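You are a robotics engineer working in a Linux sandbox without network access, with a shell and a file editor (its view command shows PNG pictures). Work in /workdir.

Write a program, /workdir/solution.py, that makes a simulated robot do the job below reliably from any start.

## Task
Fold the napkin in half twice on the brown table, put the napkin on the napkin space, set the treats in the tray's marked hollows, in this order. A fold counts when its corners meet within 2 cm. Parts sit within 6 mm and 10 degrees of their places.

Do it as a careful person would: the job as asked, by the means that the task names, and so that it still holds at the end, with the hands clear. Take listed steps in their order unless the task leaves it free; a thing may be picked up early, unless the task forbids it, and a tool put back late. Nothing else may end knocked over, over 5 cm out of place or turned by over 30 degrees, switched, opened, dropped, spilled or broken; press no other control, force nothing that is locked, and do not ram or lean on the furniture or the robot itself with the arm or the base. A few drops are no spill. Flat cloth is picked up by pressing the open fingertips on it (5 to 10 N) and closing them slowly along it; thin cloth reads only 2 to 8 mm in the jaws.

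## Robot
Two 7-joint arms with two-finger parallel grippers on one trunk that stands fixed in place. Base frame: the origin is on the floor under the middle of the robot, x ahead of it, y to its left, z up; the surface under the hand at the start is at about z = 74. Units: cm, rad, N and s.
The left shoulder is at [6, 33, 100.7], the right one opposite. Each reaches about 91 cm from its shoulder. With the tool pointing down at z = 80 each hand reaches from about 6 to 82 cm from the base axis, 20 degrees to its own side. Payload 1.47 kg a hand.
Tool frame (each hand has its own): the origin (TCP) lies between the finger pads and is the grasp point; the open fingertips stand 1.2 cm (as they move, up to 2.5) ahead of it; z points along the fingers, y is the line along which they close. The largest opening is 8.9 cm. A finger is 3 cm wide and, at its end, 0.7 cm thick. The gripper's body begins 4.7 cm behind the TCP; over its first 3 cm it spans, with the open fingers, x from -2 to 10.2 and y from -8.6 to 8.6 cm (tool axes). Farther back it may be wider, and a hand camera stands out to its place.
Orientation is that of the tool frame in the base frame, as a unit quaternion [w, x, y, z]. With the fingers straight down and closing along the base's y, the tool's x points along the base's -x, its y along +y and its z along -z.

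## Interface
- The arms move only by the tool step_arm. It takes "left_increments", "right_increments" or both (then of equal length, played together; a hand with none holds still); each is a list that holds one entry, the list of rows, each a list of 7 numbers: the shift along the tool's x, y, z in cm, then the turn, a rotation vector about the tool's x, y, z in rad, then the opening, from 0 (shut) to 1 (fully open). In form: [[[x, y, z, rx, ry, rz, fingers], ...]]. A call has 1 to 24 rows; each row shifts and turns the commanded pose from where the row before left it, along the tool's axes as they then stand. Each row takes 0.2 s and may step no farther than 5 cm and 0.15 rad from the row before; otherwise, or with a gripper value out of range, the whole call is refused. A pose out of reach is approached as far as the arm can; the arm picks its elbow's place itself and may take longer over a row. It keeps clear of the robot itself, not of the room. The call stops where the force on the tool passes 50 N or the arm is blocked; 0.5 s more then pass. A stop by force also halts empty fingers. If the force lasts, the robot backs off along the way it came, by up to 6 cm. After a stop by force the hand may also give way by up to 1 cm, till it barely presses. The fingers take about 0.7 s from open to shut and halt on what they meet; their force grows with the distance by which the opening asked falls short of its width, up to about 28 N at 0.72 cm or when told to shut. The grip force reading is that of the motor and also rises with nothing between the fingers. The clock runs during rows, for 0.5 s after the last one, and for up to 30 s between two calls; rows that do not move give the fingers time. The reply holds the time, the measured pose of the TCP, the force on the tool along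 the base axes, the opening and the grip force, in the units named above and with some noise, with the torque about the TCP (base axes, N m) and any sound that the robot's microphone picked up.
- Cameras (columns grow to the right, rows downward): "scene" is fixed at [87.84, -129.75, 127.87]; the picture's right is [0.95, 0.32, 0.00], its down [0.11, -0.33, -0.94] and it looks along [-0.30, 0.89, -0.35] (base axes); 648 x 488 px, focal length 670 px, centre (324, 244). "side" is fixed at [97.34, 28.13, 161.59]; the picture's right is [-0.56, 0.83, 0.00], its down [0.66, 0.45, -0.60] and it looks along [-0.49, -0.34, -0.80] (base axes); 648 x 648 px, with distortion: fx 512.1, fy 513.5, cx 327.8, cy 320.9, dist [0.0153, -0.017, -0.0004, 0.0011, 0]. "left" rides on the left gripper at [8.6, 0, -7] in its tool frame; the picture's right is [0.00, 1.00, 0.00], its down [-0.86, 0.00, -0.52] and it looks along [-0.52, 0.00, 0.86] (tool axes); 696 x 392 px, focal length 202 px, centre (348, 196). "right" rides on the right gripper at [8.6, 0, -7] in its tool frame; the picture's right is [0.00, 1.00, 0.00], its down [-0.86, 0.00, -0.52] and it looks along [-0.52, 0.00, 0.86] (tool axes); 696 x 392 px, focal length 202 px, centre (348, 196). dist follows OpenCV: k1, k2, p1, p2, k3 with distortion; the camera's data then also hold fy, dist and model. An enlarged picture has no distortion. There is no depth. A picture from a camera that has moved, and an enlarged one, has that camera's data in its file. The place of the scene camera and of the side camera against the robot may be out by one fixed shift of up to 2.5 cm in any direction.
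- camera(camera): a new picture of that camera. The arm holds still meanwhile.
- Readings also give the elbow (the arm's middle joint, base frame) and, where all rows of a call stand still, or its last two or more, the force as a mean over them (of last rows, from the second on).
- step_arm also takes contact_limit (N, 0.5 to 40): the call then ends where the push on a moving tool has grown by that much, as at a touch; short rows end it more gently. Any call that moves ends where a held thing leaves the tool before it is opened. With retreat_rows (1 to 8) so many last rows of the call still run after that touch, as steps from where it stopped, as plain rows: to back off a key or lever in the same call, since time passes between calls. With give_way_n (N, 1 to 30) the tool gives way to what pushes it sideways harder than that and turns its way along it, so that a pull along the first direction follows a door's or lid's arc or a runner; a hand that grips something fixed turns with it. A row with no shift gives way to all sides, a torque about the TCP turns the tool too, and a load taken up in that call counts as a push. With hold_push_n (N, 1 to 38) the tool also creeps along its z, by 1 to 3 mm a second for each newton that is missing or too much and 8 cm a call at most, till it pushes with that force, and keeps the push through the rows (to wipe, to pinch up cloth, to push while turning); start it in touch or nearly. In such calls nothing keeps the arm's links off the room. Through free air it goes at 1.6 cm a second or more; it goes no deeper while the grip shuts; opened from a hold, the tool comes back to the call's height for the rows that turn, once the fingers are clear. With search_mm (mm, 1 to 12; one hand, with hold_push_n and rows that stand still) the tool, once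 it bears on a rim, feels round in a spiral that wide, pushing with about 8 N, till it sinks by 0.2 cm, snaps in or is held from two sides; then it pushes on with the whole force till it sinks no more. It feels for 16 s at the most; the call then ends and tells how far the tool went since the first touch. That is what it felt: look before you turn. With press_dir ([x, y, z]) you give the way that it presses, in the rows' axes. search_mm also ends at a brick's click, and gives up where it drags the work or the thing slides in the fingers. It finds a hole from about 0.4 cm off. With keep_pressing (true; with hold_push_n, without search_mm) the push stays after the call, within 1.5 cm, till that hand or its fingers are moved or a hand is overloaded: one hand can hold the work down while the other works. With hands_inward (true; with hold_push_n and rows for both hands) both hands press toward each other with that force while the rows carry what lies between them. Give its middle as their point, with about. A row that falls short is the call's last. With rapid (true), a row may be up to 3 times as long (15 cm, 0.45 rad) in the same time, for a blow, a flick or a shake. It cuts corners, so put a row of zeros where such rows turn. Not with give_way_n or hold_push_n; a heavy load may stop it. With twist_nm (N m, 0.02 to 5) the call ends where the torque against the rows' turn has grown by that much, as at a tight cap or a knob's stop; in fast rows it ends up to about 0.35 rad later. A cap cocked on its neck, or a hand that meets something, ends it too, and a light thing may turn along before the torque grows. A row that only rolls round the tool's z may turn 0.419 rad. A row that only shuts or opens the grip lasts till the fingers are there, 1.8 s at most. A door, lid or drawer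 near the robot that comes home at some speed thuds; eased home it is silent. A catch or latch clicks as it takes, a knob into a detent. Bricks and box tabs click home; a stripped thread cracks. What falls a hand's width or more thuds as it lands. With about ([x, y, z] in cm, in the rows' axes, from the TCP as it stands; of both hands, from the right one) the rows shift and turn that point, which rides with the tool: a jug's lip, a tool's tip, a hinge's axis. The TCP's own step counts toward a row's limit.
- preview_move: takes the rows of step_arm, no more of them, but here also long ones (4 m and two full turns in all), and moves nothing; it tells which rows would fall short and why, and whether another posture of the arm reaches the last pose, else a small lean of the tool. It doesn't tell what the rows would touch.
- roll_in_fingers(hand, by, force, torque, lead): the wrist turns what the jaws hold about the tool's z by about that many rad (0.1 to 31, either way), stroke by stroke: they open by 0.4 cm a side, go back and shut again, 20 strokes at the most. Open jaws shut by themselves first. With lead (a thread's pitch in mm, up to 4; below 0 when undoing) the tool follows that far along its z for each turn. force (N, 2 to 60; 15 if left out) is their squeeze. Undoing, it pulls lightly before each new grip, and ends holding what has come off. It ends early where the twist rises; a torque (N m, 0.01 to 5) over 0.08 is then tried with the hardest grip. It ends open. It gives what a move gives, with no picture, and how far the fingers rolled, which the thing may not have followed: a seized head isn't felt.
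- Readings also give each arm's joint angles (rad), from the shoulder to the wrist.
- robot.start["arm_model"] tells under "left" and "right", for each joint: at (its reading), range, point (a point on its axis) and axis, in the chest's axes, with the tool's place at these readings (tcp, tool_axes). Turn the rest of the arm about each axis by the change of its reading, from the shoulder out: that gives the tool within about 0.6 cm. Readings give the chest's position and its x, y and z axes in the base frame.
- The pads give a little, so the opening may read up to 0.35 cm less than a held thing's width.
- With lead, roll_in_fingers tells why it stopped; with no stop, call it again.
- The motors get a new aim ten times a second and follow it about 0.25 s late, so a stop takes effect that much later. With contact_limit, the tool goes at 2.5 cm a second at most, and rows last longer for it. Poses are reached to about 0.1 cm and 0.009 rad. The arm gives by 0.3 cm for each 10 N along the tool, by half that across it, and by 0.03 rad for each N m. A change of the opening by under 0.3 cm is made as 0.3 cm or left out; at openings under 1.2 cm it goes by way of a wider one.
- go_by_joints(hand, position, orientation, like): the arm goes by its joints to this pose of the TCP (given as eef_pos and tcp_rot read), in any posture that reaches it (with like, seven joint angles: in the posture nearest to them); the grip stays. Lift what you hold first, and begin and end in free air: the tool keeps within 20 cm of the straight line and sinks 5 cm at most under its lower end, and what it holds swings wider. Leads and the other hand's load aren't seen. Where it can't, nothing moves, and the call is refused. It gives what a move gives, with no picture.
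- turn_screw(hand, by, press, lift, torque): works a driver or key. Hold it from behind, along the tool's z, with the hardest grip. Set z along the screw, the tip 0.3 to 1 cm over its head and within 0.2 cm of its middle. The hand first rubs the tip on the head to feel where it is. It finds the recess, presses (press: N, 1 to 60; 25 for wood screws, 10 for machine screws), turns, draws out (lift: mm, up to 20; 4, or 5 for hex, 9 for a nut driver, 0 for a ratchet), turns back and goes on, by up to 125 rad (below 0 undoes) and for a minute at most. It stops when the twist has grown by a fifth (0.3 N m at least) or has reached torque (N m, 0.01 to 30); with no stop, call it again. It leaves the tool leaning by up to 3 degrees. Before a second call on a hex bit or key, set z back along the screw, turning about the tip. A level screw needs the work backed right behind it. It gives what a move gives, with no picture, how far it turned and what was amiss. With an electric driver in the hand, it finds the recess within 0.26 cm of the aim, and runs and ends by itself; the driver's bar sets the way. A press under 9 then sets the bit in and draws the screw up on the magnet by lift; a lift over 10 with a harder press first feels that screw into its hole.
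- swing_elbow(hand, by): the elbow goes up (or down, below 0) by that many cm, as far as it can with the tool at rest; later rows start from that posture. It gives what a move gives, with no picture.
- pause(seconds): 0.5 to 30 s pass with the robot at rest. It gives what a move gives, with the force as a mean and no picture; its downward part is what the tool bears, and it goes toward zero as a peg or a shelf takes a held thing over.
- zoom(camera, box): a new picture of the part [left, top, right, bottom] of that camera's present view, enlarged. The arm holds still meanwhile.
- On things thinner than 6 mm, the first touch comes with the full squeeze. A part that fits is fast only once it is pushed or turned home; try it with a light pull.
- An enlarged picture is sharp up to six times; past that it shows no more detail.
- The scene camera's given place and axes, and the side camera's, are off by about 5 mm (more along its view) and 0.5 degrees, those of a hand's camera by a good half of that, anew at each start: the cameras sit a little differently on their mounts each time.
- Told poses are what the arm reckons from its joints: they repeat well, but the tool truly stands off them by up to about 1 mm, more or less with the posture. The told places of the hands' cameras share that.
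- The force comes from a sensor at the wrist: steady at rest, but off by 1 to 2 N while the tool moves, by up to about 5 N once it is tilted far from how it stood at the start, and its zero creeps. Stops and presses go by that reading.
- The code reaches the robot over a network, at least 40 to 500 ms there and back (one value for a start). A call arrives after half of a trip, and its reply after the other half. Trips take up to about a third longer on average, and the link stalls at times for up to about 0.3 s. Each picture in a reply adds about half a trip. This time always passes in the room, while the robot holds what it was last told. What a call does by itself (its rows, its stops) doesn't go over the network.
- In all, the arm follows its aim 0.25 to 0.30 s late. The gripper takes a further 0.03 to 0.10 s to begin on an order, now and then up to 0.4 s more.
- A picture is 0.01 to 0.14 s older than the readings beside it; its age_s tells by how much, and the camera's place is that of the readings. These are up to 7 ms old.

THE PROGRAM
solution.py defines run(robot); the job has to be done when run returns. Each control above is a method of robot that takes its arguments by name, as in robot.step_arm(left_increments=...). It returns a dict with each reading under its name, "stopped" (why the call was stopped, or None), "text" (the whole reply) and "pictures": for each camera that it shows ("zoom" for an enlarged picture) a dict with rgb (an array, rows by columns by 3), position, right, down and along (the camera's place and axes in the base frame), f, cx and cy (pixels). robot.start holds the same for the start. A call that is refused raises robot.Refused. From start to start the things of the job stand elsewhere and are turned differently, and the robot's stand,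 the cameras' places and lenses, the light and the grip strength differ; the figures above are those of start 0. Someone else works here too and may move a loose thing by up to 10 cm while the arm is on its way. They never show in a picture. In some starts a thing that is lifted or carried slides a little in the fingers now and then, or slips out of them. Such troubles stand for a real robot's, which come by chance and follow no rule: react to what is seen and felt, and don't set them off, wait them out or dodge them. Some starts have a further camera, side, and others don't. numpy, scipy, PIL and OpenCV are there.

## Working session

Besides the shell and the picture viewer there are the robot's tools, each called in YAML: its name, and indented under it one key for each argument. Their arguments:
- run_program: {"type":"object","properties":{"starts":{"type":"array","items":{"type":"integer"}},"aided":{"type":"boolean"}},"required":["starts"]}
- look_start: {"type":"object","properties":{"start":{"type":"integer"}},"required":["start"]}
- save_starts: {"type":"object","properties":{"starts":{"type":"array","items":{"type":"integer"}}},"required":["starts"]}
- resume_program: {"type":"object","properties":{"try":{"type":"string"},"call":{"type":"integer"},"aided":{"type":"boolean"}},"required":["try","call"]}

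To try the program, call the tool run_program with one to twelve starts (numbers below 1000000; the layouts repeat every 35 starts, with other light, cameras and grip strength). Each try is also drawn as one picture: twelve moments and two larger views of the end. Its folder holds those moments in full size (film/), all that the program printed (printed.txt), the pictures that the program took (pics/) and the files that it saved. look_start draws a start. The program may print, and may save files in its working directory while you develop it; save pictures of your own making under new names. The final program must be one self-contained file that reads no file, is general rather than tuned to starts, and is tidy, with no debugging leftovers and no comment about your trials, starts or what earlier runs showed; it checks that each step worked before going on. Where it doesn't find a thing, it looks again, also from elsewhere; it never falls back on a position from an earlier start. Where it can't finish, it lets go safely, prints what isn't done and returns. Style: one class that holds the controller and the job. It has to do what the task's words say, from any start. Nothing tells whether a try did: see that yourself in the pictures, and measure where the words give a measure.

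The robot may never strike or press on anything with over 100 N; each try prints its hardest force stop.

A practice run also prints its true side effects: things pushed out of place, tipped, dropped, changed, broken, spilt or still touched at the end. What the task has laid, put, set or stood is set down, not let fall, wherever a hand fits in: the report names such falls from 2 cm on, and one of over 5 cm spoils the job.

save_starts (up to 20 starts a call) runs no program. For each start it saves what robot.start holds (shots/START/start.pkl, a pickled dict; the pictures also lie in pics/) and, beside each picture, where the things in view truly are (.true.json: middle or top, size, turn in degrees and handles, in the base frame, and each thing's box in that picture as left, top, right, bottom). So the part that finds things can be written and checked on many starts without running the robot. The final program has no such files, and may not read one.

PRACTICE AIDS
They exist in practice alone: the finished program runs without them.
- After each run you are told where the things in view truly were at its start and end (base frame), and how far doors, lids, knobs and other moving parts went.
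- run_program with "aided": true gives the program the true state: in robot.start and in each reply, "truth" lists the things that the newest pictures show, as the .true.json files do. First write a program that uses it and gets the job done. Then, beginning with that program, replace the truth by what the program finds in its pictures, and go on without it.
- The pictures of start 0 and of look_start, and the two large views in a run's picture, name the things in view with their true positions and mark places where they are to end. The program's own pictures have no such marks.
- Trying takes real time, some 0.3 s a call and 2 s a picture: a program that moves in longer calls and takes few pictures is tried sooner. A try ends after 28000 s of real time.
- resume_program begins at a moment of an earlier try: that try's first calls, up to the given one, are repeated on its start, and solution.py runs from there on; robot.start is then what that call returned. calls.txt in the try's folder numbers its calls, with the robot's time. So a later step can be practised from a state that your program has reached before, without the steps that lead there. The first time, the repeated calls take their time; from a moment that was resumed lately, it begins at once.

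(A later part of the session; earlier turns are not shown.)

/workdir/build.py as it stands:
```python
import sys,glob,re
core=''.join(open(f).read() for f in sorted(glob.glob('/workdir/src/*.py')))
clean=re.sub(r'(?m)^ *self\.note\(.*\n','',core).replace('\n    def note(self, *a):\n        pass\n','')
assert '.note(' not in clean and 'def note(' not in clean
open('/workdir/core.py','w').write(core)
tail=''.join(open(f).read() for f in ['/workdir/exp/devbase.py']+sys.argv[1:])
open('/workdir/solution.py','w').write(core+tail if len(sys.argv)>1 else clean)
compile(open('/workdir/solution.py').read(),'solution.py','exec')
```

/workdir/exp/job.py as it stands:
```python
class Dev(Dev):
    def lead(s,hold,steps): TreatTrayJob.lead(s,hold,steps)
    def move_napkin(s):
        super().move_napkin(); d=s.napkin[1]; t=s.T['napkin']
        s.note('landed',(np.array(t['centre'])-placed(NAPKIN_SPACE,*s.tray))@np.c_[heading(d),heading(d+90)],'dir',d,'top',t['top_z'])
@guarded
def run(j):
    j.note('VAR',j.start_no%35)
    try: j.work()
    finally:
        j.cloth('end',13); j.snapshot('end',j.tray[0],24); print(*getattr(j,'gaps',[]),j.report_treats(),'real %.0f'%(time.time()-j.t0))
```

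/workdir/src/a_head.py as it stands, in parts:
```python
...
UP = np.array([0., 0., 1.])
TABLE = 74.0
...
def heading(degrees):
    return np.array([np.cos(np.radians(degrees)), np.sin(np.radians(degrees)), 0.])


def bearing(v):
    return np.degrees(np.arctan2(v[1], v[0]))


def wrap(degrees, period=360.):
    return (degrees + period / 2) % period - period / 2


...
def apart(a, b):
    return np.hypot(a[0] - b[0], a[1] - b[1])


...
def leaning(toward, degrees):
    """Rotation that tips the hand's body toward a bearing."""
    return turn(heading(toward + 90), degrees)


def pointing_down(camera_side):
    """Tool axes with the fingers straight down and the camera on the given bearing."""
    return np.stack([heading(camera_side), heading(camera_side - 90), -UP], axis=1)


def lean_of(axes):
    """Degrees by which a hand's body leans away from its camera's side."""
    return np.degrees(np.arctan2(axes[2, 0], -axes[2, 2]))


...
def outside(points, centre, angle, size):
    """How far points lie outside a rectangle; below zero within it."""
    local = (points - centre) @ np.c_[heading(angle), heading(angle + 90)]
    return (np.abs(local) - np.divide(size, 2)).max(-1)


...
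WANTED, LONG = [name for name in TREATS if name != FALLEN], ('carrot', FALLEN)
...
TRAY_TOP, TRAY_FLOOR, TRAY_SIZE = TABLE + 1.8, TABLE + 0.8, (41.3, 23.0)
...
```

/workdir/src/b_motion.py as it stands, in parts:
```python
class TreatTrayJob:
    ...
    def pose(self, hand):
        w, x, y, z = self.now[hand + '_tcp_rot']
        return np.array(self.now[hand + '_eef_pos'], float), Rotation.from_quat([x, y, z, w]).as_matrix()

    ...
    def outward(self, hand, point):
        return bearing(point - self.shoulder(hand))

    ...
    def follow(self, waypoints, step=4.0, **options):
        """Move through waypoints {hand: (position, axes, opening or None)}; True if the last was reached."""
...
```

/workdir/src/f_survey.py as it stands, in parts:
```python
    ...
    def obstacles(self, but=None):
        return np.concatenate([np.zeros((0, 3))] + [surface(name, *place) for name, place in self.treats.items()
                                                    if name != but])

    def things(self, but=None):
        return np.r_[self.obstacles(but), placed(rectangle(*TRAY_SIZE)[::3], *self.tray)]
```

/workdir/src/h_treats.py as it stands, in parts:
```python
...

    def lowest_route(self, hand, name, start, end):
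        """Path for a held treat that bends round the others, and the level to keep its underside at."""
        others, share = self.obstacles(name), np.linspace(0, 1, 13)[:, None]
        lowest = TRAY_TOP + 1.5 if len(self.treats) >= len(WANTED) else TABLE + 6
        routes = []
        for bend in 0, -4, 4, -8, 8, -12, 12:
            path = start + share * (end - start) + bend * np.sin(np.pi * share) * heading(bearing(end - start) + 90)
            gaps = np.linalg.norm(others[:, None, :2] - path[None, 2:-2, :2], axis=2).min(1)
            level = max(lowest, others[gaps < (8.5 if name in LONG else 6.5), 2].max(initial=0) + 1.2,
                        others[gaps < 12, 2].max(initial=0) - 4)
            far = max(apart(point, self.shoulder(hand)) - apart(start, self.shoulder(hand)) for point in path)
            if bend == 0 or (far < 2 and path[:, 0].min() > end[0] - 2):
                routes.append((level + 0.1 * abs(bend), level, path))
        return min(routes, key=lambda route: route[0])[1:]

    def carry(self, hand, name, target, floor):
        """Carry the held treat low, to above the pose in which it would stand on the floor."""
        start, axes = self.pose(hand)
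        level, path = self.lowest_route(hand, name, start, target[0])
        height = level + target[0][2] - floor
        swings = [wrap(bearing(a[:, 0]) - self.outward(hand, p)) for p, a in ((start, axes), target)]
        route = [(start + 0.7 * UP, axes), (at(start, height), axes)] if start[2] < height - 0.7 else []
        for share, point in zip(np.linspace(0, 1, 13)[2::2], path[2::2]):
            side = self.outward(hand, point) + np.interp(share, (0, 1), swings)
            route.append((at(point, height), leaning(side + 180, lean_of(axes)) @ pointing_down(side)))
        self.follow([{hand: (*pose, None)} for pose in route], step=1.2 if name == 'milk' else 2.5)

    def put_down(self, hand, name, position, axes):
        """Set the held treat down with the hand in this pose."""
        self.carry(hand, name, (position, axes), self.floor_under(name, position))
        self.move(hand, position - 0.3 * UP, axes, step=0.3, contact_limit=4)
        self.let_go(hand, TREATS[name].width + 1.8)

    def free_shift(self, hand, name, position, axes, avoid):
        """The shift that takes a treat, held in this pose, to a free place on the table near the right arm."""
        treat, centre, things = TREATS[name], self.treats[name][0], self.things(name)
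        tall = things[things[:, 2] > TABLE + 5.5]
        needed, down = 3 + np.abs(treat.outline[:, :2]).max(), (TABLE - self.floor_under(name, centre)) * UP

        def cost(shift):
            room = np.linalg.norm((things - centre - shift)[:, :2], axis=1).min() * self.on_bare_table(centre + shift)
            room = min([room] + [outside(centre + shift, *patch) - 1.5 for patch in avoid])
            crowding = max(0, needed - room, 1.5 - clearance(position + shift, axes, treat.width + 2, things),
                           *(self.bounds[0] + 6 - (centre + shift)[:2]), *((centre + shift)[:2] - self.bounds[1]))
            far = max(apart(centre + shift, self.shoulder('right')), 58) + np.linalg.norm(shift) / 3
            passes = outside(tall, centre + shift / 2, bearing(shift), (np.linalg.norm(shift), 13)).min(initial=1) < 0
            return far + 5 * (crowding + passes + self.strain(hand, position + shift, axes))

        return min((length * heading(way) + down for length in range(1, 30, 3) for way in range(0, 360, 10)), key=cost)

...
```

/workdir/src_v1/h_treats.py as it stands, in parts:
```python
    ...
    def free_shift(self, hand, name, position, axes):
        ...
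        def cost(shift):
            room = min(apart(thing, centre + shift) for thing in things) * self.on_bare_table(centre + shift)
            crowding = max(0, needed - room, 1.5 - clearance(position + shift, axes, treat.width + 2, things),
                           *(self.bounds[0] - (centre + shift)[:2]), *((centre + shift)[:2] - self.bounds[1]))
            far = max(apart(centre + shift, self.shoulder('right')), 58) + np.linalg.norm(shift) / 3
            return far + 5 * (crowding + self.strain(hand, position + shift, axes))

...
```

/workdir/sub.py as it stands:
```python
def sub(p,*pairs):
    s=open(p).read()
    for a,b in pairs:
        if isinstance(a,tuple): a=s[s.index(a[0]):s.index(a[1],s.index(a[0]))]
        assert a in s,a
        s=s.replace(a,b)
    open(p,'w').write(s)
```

```bash
cd /workdir; python - <<'E'
from sub import sub
sub('src/h_treats.py',
("        tall = things[things[:, 2] > TABLE + 5.5]\n",""),
("""            passes = outside(tall, centre + shift / 2, bearing(shift), (np.linalg.norm(shift), 13)).min(initial=1) < 0
            return far + 5 * (crowding + passes + self.strain""","            return far + 5 * (crowding + self.strain"),
(("    def lowest_route(self","    def put_down(self"),'''    def lowest_route(self, hand, name, start, end):
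        """Path for a held treat's underside that bends round the others and keeps as low as it can."""
        others, share = self.obstacles(name), np.linspace(0, 1, 13)[:, None]
        lowest = TABLE + (1.5 if len(self.treats) >= len(WANTED) else 6)
        span, shoulder, routes = 8.5 if name in LONG else 6.5, self.shoulder(hand), []
        for bend in 0, -4, 4, -8, 8, -12, 12:
            path = start + share * (end - start) + bend * np.sin(np.pi * share) * heading(bearing(end - start) + 90)
            gaps = np.linalg.norm(others[:, None, :2] - path[None, 2:-2, :2], axis=2)
            over = (others[:, 2:] + np.select([gaps < span, gaps < 12], [1.2, -4], -99)).max(0, initial=lowest)
            raised = np.minimum(outside(path, *self.tray, TRAY_SIZE), outside(path, *self.napkin)) < span
            levels = np.maximum(np.pad(over, 2, mode='edge'), raised * (TRAY_TOP + 1.5))
            path[:, 2] = ndimage.maximum_filter1d(levels, 3)
            far = max(apart(point, shoulder) for point in path) - apart(start, shoulder)
            if bend == 0 or (far < 2 and path[:, 0].min() > end[0] - 2):
                routes.append((levels.max() + 0.1 * abs(bend), path))
        return min(routes, key=lambda route: route[0])[1]

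    def carry(self, hand, name, target, floor):
        """Carry the held treat low, to above the pose in which it would stand on the floor."""
        start, axes = self.pose(hand)
        path = self.lowest_route(hand, name, start, target[0]) + (target[0][2] - floor) * UP
        swings = [wrap(bearing(a[:, 0]) - self.outward(hand, p)) for p, a in ((start, axes), target)]
        route = [(start + 0.7 * UP, axes), (path[0], axes)] if start[2] < path[0, 2] - 0.7 else []
        for point, swing in zip(path[1:], np.linspace(*swings, len(path))[1:]):
            side = self.outward(hand, point) + swing
            route.append((point, leaning(side + 180, lean_of(axes)) @ pointing_down(side)))
        self.follow([{hand: (*pose, None)} for pose in route], step=1.2 if name == 'milk' else 2.5)

'''))
E
python build.py exp/job.py; cat tplan3.py | head -40; grep -h " pinch " runs/06[0-7]*/log.txt | awk '{print $4,$6}' | tr -d ')' | awk '$1<0.08||$2<0.08' | head
```

```text
import sys
import tplan, core as S, numpy as np, cv2
from core import *
from multiprocessing import Pool
def one(s):
    j,T=tplan.job(s); out=[]; j.note=lambda *a: out.append(a); info=[]
    im=np.full((400,400,3),255,'uint8'); px=lambda P:np.c_[200-np.array(P)[...,1].ravel()*3.2,400-(np.array(P)[...,0].ravel()-5)*3.2].astype(int)
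    def dots(P,c):
        for p in px(P): cv2.circle(im,tuple(map(int,p)),1,c,-1)
    dots(j.things(),(0,0,0)); dots(placed(rectangle(*OPEN),*j.napkin[:2]),(160,160,160)); dots(placed(rectangle(SPACE_SIDE,SPACE_SIDE,1,NAPKIN_SPACE),*j.tray),(0,0,0))
    tb=T['brown table']; dots(placed(rectangle(*tb['size']),np.array(tb['top']),tb['yaw']),(0,100,200))
    for n,t in T.items():
        if 'card' in n: dots(placed(rectangle(*t['size'][:2]),np.array(t['centre']),t['yaw']),(200,0,200))
    j.locate=j.park=j.rise=j.see_napkin=lambda *a:0
    j.travel=j.move=j.follow=lambda *a,**k:True
    def pick(h,name,wary):
        c,a=j.treats[name]; P=holding(name,c,TABLE,*j.plan_pick(h,name)[1:]); j.pose=lambda h:P; return True
    j.pick=pick
    def put(h,name,p,ax): pass
    j.put_down=put
    def way(col):
        old=dict(j.treats); j.make_way()
        for n in old:
            if apart(old[n][0],j.treats[n][0])>0: dots(surface(n,*j.treats[n]),col); dots(np.linspace(old[n][0],j.treats[n][0],8),col); info.append('%s*%d'%(n,sum(o[0]=='fetch' for o in out)))
    def rep(W):
        sp=np.array([[j.spare_reach(h,*w[h][:2]) for h in w] for w in W])
        return 'far %.0f near %.0f room %.1f'%(sp.min(),64.9-sp.max(),min(clearance(*w[h][:2],5,j.obstacles()) for w in W for h in w))
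    way((0,160,0)); j.draw_nearer()
    for fold,col in(FIRST_FOLD,(255,0,0)),(SECOND_FOLD,(0,0,255)):
        middle,toward=j.napkin[:2]; hold=fold.hold; end,d,lean=j.plan_fold(fold,middle,toward)
        j.napkin=(end-fold.behind*heading(d),d+fold.quarter,fold.result); dots(placed(rectangle(*fold.result),*j.napkin[:2]),col)
        info.append('%.1f %s'%(out[-1][1],out[-1][2].round().astype(int)))
    way((200,160,0)); p,d=j.lane(); j.shift_napkin(p,d); o=out[-1]; info.append('%s %.1f %s %.0f'%(o[1][0],o[2],o[4][:2].round().astype(int),o[5]))
    dots(placed(rectangle(*SQUARE),p,d),(0,160,0)); space=at(placed(NAPKIN_SPACE,*j.tray),75)
    st=drawing(placed((5.8,0),p,d),d,placed((5.5,0),space,d),d); info.append(rep([scooping(placed(BITE-BULK,p,d),d,4,4,z) for z in(0,12)]+[j.reaching(CARRYING,*x) for x in st+leaving(*st[-1])]))
    j.shift_napkin(space,d); j.shift_napkin(space,d); o=out[-1]; info.append('%s %.1f'%(o[1][0],o[2]))
    cv2.putText(im,str(s),(4,102),0,.8,(0,0,0),2)
    return im[80:],' | '.join([str(s)]+info)
if __name__=='__main__':
    R=Pool(2).map(one,list(map(int,sys.argv[1:])) or range(32)); ims=[r[0] for r in R]
0.00 0.16
0.16 0.00
0.15 0.00
```

```bash
cd /workdir; for f in $(grep -lE " pinch .*(left|right) 0.0" runs/0[56][0-9]*/log.txt); do d=$(dirname $f); echo $d; grep -E " pinch |CLOTH strip" $f | cut -c1-120 | head -4; n=$(grep -m1 " pinch " $f | cut -d'|' -f1); sed -n "$((n-2)),$((n+2))p" $d/calls.txt | tr '\n' ';'; echo; done; for d in runs/067*; do n=$(grep -m1 " pinch " $d/log.txt | cut -d'|' -f1); sed -n "$((n-1)),$((n))p" $d/calls.txt | awk '{a[NR]=$2} END{printf "%.1f ", a[2]-a[1]}'; done
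```

```text
runs/050_start1122
10|46 pinch ((left 0.00) (right 0.16))
26|80 pinch ((left 0.00) (right 0.16))
42|116 pinch ((left 0.16) (right 0.16))
48|130 CLOTH strip gap 22.10 along [  3.2  11.2  12.4 -12.6] across [-7.6  8.8  7.9  7.8] z [74.4 76.3 76.4 74.2] top 81
8 17.8 s step_arm;9 19.4 s step_arm;10 45.9 s step_arm;11 46.0 s zoom;12 48.4 s step_arm;
runs/050_start1123
10|40 pinch ((left 0.00) (right 0.15))
18|56 pinch ((left 0.15))
24|74 CLOTH strip gap 0.33 along [-15.9  16.   15.8 -16. ] across [8.1 8.1 7.9 7.8] z [74.  74.  74.1 74. ] top 75.60 op
32|106 pinch ((left 0.24) (right 0.24))
8 20.4 s step_arm;9 22.2 s step_arm;10 39.8 s step_arm;11 40.3 s zoom;12 42.9 s step_arm;
runs/050_start1130
10|45 pinch ((left 0.00) (right 0.16))
18|63 pinch ((left 0.16))
25|81 CLOTH strip gap 2.11 along [-16.5  15.3  15.6 -15.8] across [5.9 8.2 7.9 7.8] z [74.  74.  74.3 74. ] top 76.10 op
33|106 pinch ((left 0.23) (right 0.20))
8 20.9 s step_arm;9 23.4 s step_arm;10 45.1 s step_arm;11 45.5 s zoom;12 47.9 s step_arm;
runs/050_start1131
10|32 pinch ((left 0.00) (right 0.16))
26|72 pinch ((left 0.19) (right 0.16))
32|86 CLOTH strip gap 2.80 along [-14.8  17.   15.9 -16.1] across [10.4  8.1  7.8  7.9] z [74.  74.  74.2 74. ] top 75.9
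40|109 pinch ((left 0.19) (right 0.19))
8 18.0 s step_arm;9 19.5 s step_arm;10 32.2 s step_arm;11 32.3 s zoom;12 34.4 s step_arm;
runs/050_start1156
11|37 pinch ((left 0.00) (right 0.15))
20|61 pinch ((left 0.20))
26|75 CLOTH strip gap 0.96 along [-16.4  15.6  15.8 -16. ] across [7.3 8.8 7.8 7.8] z [74.  74.  74.2 74. ] top 75.70 op
35|112 pinch ((left 0.20) (right 0.24))
9 21.3 s step_arm;10 33.1 s step_arm;11 36.9 s step_arm;12 37.0 s zoom;13 38.9 s step_arm;
runs/050_start1157
11|34 pinch ((left 0.00) (right 0.16))
20|52 pinch ((left 0.20))
26|66 CLOTH strip gap 0.57 along [-16.   15.9  15.6 -15.8] across [8.4 8.3 7.9 7.8] z [74.  74.  74.1 74.1] top 75.80 op
35|101 pinch ((left 0.24) (right 0.24))
9 18.6 s step_arm;10 30.9 s step_arm;11 34.3 s step_arm;12 34.5 s zoom;13 36.6 s step_arm;
runs/050_start1165
11|37 pinch ((left 0.00) (right 0.15))
20|61 pinch ((left 0.20))
26|77 CLOTH strip gap 1.32 along [-16.2  15.5  15.6 -15.8] across [6.6 8.3 7.9 7.8] z [74.  74.  74.2 74. ] top 76.00 op
35|118 pinch ((left 0.20) (right 0.24))
9 22.4 s step_arm;10 28.2 s step_arm;11 37.2 s step_arm;12 37.6 s zoom;13 40.2 s step_arm;
runs/050_start1170
11|36 pinch ((left 0.00) (right 0.16))
28|78 pinch ((left 0.16) (right 0.16))
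34|92 CLOTH strip gap 1.22 along [-15.3  16.6  15.8 -16. ] across [8.9 7.8 7.9 7.8] z [74.  74.  74.1 74.1] top 75.60 op
43|133 pinch ((left 0.26) (right 0.26))
9 19.5 s step_arm;10 27.5 s step_arm;11 36.1 s step_arm;12 36.1 s zoom;13 38.1 s step_arm;
runs/056_start1562
10|34 pinch ((left 0.00) (right 0.16))
17|47 pinch ((left 0.20))
22|63 CLOTH strip gap 0.54 along [-15.6  16.   15.9 -16.1] across [8.2 8.1 7.9 7.8] z [74.  74.  74.2 74. ] top 76.10 op
35|104 pinch ((left 0.24) (right 0.20))
8 22.7 s step_arm;9 24.6 s step_arm;10 34.2 s step_arm;11 36.6 s step_arm;12 38.1 s step_arm;
runs/059_start1932
10|32 pinch ((left 0.15) (right 0.00))
25|58 pinch ((left 0.15) (right 0.15))
30|72 CLOTH strip gap 3.14 along [-16.7  14.9  15.8 -16. ] across [ 8.3 10.8  7.9  7.8] z [74.  74.  74.1 74.2] top 76.7
39|108 pinch ((left 0.15) (right 0.21))
8 21.1 s step_arm;9 22.6 s step_arm;10 31.8 s step_arm;11 33.6 s step_arm;12 34.8 s step_arm;
runs/060_start1963
10|24 pinch ((left 0.00) (right 0.16))
25|46 pinch ((left 0.20) (right 0.16))
30|62 CLOTH strip gap 2.30 along [-15.1  16.7  15.8 -16. ] across [10.   8.7  7.8  7.9] z [74.  74.  74.2 74. ] top 75.9
39|83 pinch ((left 0.20) (right 0.20))
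8 18.6 s step_arm;9 20.1 s step_arm;10 23.9 s step_arm;11 26.0 s step_arm;12 27.2 s step_arm;
runs/061_start2105
34|73 pinch ((left 0.16) (right 0.16))
51|110 pinch ((left 0.16) (right 0.00))
68|143 pinch ((left 0.16) (right 0.16))
79|165 CLOTH strip gap 1.49 along [-15.6  15.2  15.9 -16. ] across [6.6 6.7 7.9 7.6] z [74.  74.  74.5 74. ] top 75.50 o
32 60.5 s zoom;33 62.4 s step_arm;34 73.0 s step_arm;35 77.3 s step_arm;36 78.8 s step_arm;
runs/065_start2436
57|110 pinch ((left 0.15) (right 0.00))
59|134 pinch ((left 0.15) (right 0.15))
70|157 CLOTH strip gap 1.77 along [-15.4  16.5  15.8 -16.1] across [7.8 6.2 7.8 7.7] z [74.  74.  74.5 74.1] top 75.90 o
79|202 pinch ((left 0.20) (right 0.20))
55 103.9 s zoom;56 105.6 s step_arm;57 110.1 s step_arm;58 114.4 s step_arm;59 134.3 s step_arm;
5.4 5.5 5.4 9.4 14.3 10.3 14.9 9.6 5.0 5.0 4.4 9.8 
```

```bash
cd /workdir; sed -n 8,20p runs/056_start1562/calls.txt; grep -n "" runs/056_start1562/log.txt | head -12 | cut -c1-200; ls runs/056_start1562
```

```text
8 22.7 s step_arm
9 24.6 s step_arm
10 34.2 s step_arm
11 36.6 s step_arm
12 38.1 s step_arm
13 39.2 s go_by_joints
14 40.8 s step_arm
15 41.2 s zoom
16 43.1 s step_arm
17 47.4 s step_arm
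18 53.4 s step_arm
19 54.5 s step_arm
20 59.1 s step_arm
1:0|0 VAR g12l0
2:4|11 plan 1.62 [ 45.74  30.98 118.37  15.29] 101
3:10|34 pinch ((left 0.00) (right 0.16))
4:15|41 napkin (32.00 32.00) 0.35 [40.32 32.22 74.  ] 186.28
5:15|41 mark left ([50.73 39.81 74.  ] [ 0.23 -0.51  0.  ])
6:17|47 pinch ((left 0.20))
7:22|63 CLOTH strip gap 0.54 along [-15.6  16.   15.9 -16.1] across [8.2 8.1 7.9 7.8] z [74.  74.  74.2 74. ] top 76.10 open 0.46 ctr [0.  0.9 0.3] at [48.14 27.56 74.  ] 212.60
8:22|63 plan 0.05 [ 42.63  13.33 200.51  -0.1 ] 95
9:35|104 pinch ((left 0.24) (right 0.20))
10:36|109 SHORT {'left': array([-0.1, -0.1, -0.3]), 'right': array([-0. , -0.1, -0.6])} time_s: 108.6 | left_eef_pos: [57.24, 24.73, 89.05] | left_tcp_rot: [0.206, 0.574, 0.784, 0.118] | left_ft_force
11:42|119 CLOTH square gap 2.64 along [-7.9 -8.2 -6.1 -8.1] across [7.6 7.6 9.1 7.4] z [74.1 74.  74.  74.1] top 76.50 open 0.20 ctr [-1.   0.7  0.9] at [45.24 13.26 74.  ] 200.51
calls.txt
cams.txt
film
film.png
log.txt
pics
printed.txt
rec.pkl
sheet.png
solution.py
```

```bash
cd /workdir; sed -i 's/p,d=j.lane(); /p,d=j.lane(j.napkin[0]); /' tplan3.py; time python tplan3.py | cut -c1-200
```

```text
0 | 0.3 [ 50  17 110  36] | 0.2 [ 46   9 201  24] | r 0.2 [-5  5] 65 | far 24 near 33 room 5.6 | r 0.3
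1 | pie*1 | 0.4 [ 51  19 113  35] | 0.2 [ 46   9 201  23] | r 0.2 [-2  7] 63 | far 22 near 33 room 5.3 | r 0.3
2 | milk*1 | 0.5 [ 47  24 111  29] | 0.2 [ 48  12 200  22] | r 0.2 [-13  12] 67 | far 24 near 26 room 5.5 | r 0.3
3 | 0.4 [ 48  21 112  35] | 0.2 [ 47   9 201  24] | carrot*1 | r 0.2 [-11  11] 67 | far 26 near 28 room 6.2 | r 0.3
4 | 0.3 [ 47  19 109  34] | 0.2 [ 47   9 201  24] | r 0.2 [-13   9] 69 | far 28 near 28 room 8.4 | r 0.3
5 | 1.8 [ 57  25 107  13] | 0.2 [ 46  10 199  20] | l 1.0 [-2 13] 71 | far 16 near 39 room 5.7 | r 0.3
6 | pie*1 | 0.3 [ 47  19 108  34] | 0.2 [ 47   9 201  24] | carrot*2 | r 0.2 [-15  11] 73 | far 27 near 30 room 4.8 | r 0.4
7 | 0.3 [ 49  17 112  35] | 0.2 [ 46   9 201  23] | r 0.2 [-12   6] 72 | far 27 near 31 room 8.3 | r 0.3
8 | 2.4 [ 46  30 114  18] | 0.3 [ 50  15 199  22] | l 0.9 [-17  13] 72 | far 22 near 29 room 9.4 | r 0.3
9 | 0.1 [ 45  11 109  34] | 0.2 [ 47   9 201  24] | r 0.2 [-14   5] 69 | far 31 near 27 room 4.9 | r 0.3
10 | pie*1 | 0.5 [ 51  22 114  34] | 0.2 [ 47  10 201  24] | r 0.2 [2 4] 60 | far 20 near 35 room 4.4 | r 0.3
11 | pie*1 | 0.4 [ 51  18 109  35] | 0.2 [ 46   9 201  24] | r 0.2 [-10  10] 71 | far 24 near 33 room 6.0 | r 0.3
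12 | 20.9 [ 48  35 108   1] | 2.0 [ 43  23 182  10] | l 0.9 [-8 17] 89 | far 13 near 33 room 9.8 | r 0.2
13 | 0.2 [ 47  16 110  33] | 0.2 [ 47   9 201  25] | r 0.2 [-14   6] 69 | far 30 near 27 room 3.7 | r 0.3
14 | 0.3 [ 47  18 108  34] | 0.2 [ 46   9 201  24] | r 0.2 [-8 10] 66 | far 25 near 29 room 5.4 | r 0.3
15 | milk*1 | 0.1 [ 45  11 110  32] | 0.2 [ 46   8 200  24] | r 0.3 [-24   3] 77 | far 30 near 22 room 3.8 | r 0.4
16 | 0.5 [ 49  24 114  32] | 0.2 [ 47  10 200  22] | r 0.2 [-6 12] 64 | far 23 near 29 room 6.7 | r 0.3
17 | 0.3 [ 49  15 111  35] | 0.2 [ 47   9 201  24] | r 0.2 [-11   5] 70 | far 27 near 31 room 6.2 | r 0.3
18 | carrot*1 | 1.3 [ 46  31 119  20] | 0.3 [ 49  15 197  20] | r 0.9 [-23  13] 78 | far 26 near 26 room 6.7 | r 0.3
19 | 0.2 [ 49  13 110  35] | 0.2 [ 46   9 201  24] | r 0.2 [-11   5] 70 | far 28 near 31 room 6.1 | r 0.4
20 | 0.3 [ 48  19 109  33] | 0.2 [ 46   9 201  24] | r 0.2 [-22   8] 73 | far 34 near 22 room 7.8 | r 0.3
21 | carrot*1 | 2.3 [ 53  28 110  12] | 0.6 [ 44  12 204  11] | l 0.9 [-1 11] 63 | far 18 near 35 room 4.6 | r 0.4
22 | 1.6 [ 46  31 118  15] | 0.3 [ 49  15 198  20] | carrot*1 | r 0.7 [-16  13] 74 | far 22 near 29 room 6.4 | r 0.3
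23 | 0.3 [ 49  18 109  35] | 0.2 [ 46   9 200  24] | r 0.2 [-1  9] 65 | far 20 near 35 room 6.2 | r 0.3
24 | 12.6 [ 52  32 104  -2] | 1.4 [ 45  20 182  14] | l 0.9 [-4 17] 92 | far 11 near 40 room 6.3 | r 0.3
25 | 2.7 [ 45  34 112   8] | 0.6 [ 48  18 195  16] | l 0.9 [-18  14] 79 | far 21 near 29 room 8.0 | r 0.3
26 | 0.2 [ 47  16 109  33] | 0.2 [ 47   9 201  24] | r 0.2 [-18   6] 68 | far 34 near 22 room 4.6 | r 0.3
27 | milk*1 | 0.5 [ 49  24 115  32] | 0.2 [ 46   9 201  24] | carrot*2 | r 0.2 [-11   6] 71 | far 27 near 32 room 6.0 | r 0.3
28 | 0.3 [ 50  12 111  35] | 0.2 [ 47   9 200  24] | r 0.2 [-13   4] 76 | far 26 near 32 room 7.5 | r 0.4
29 | 0.2 [ 49  14 110  35] | 0.2 [ 47   9 200  24] | r 0.2 [-13   5] 74 | far 28 near 32 room 7.2 | r 0.4
30 | carrot*1 | 1.3 [ 45  28 117  18] | 0.2 [ 48  12 199  22] | r 0.2 [-19  12] 75 | far 26 near 28 room 6.9 | r 0.3
31 | carrot*1 | 0.1 [ 46  12 110  35] | 0.2 [ 47   9 201  24] | r 0.2 [-9  5] 66 | far 28 near 29 room 6.1 | r 0.4
real	1m16.076s
user	2m23.409s
sys	0m0.255s
```

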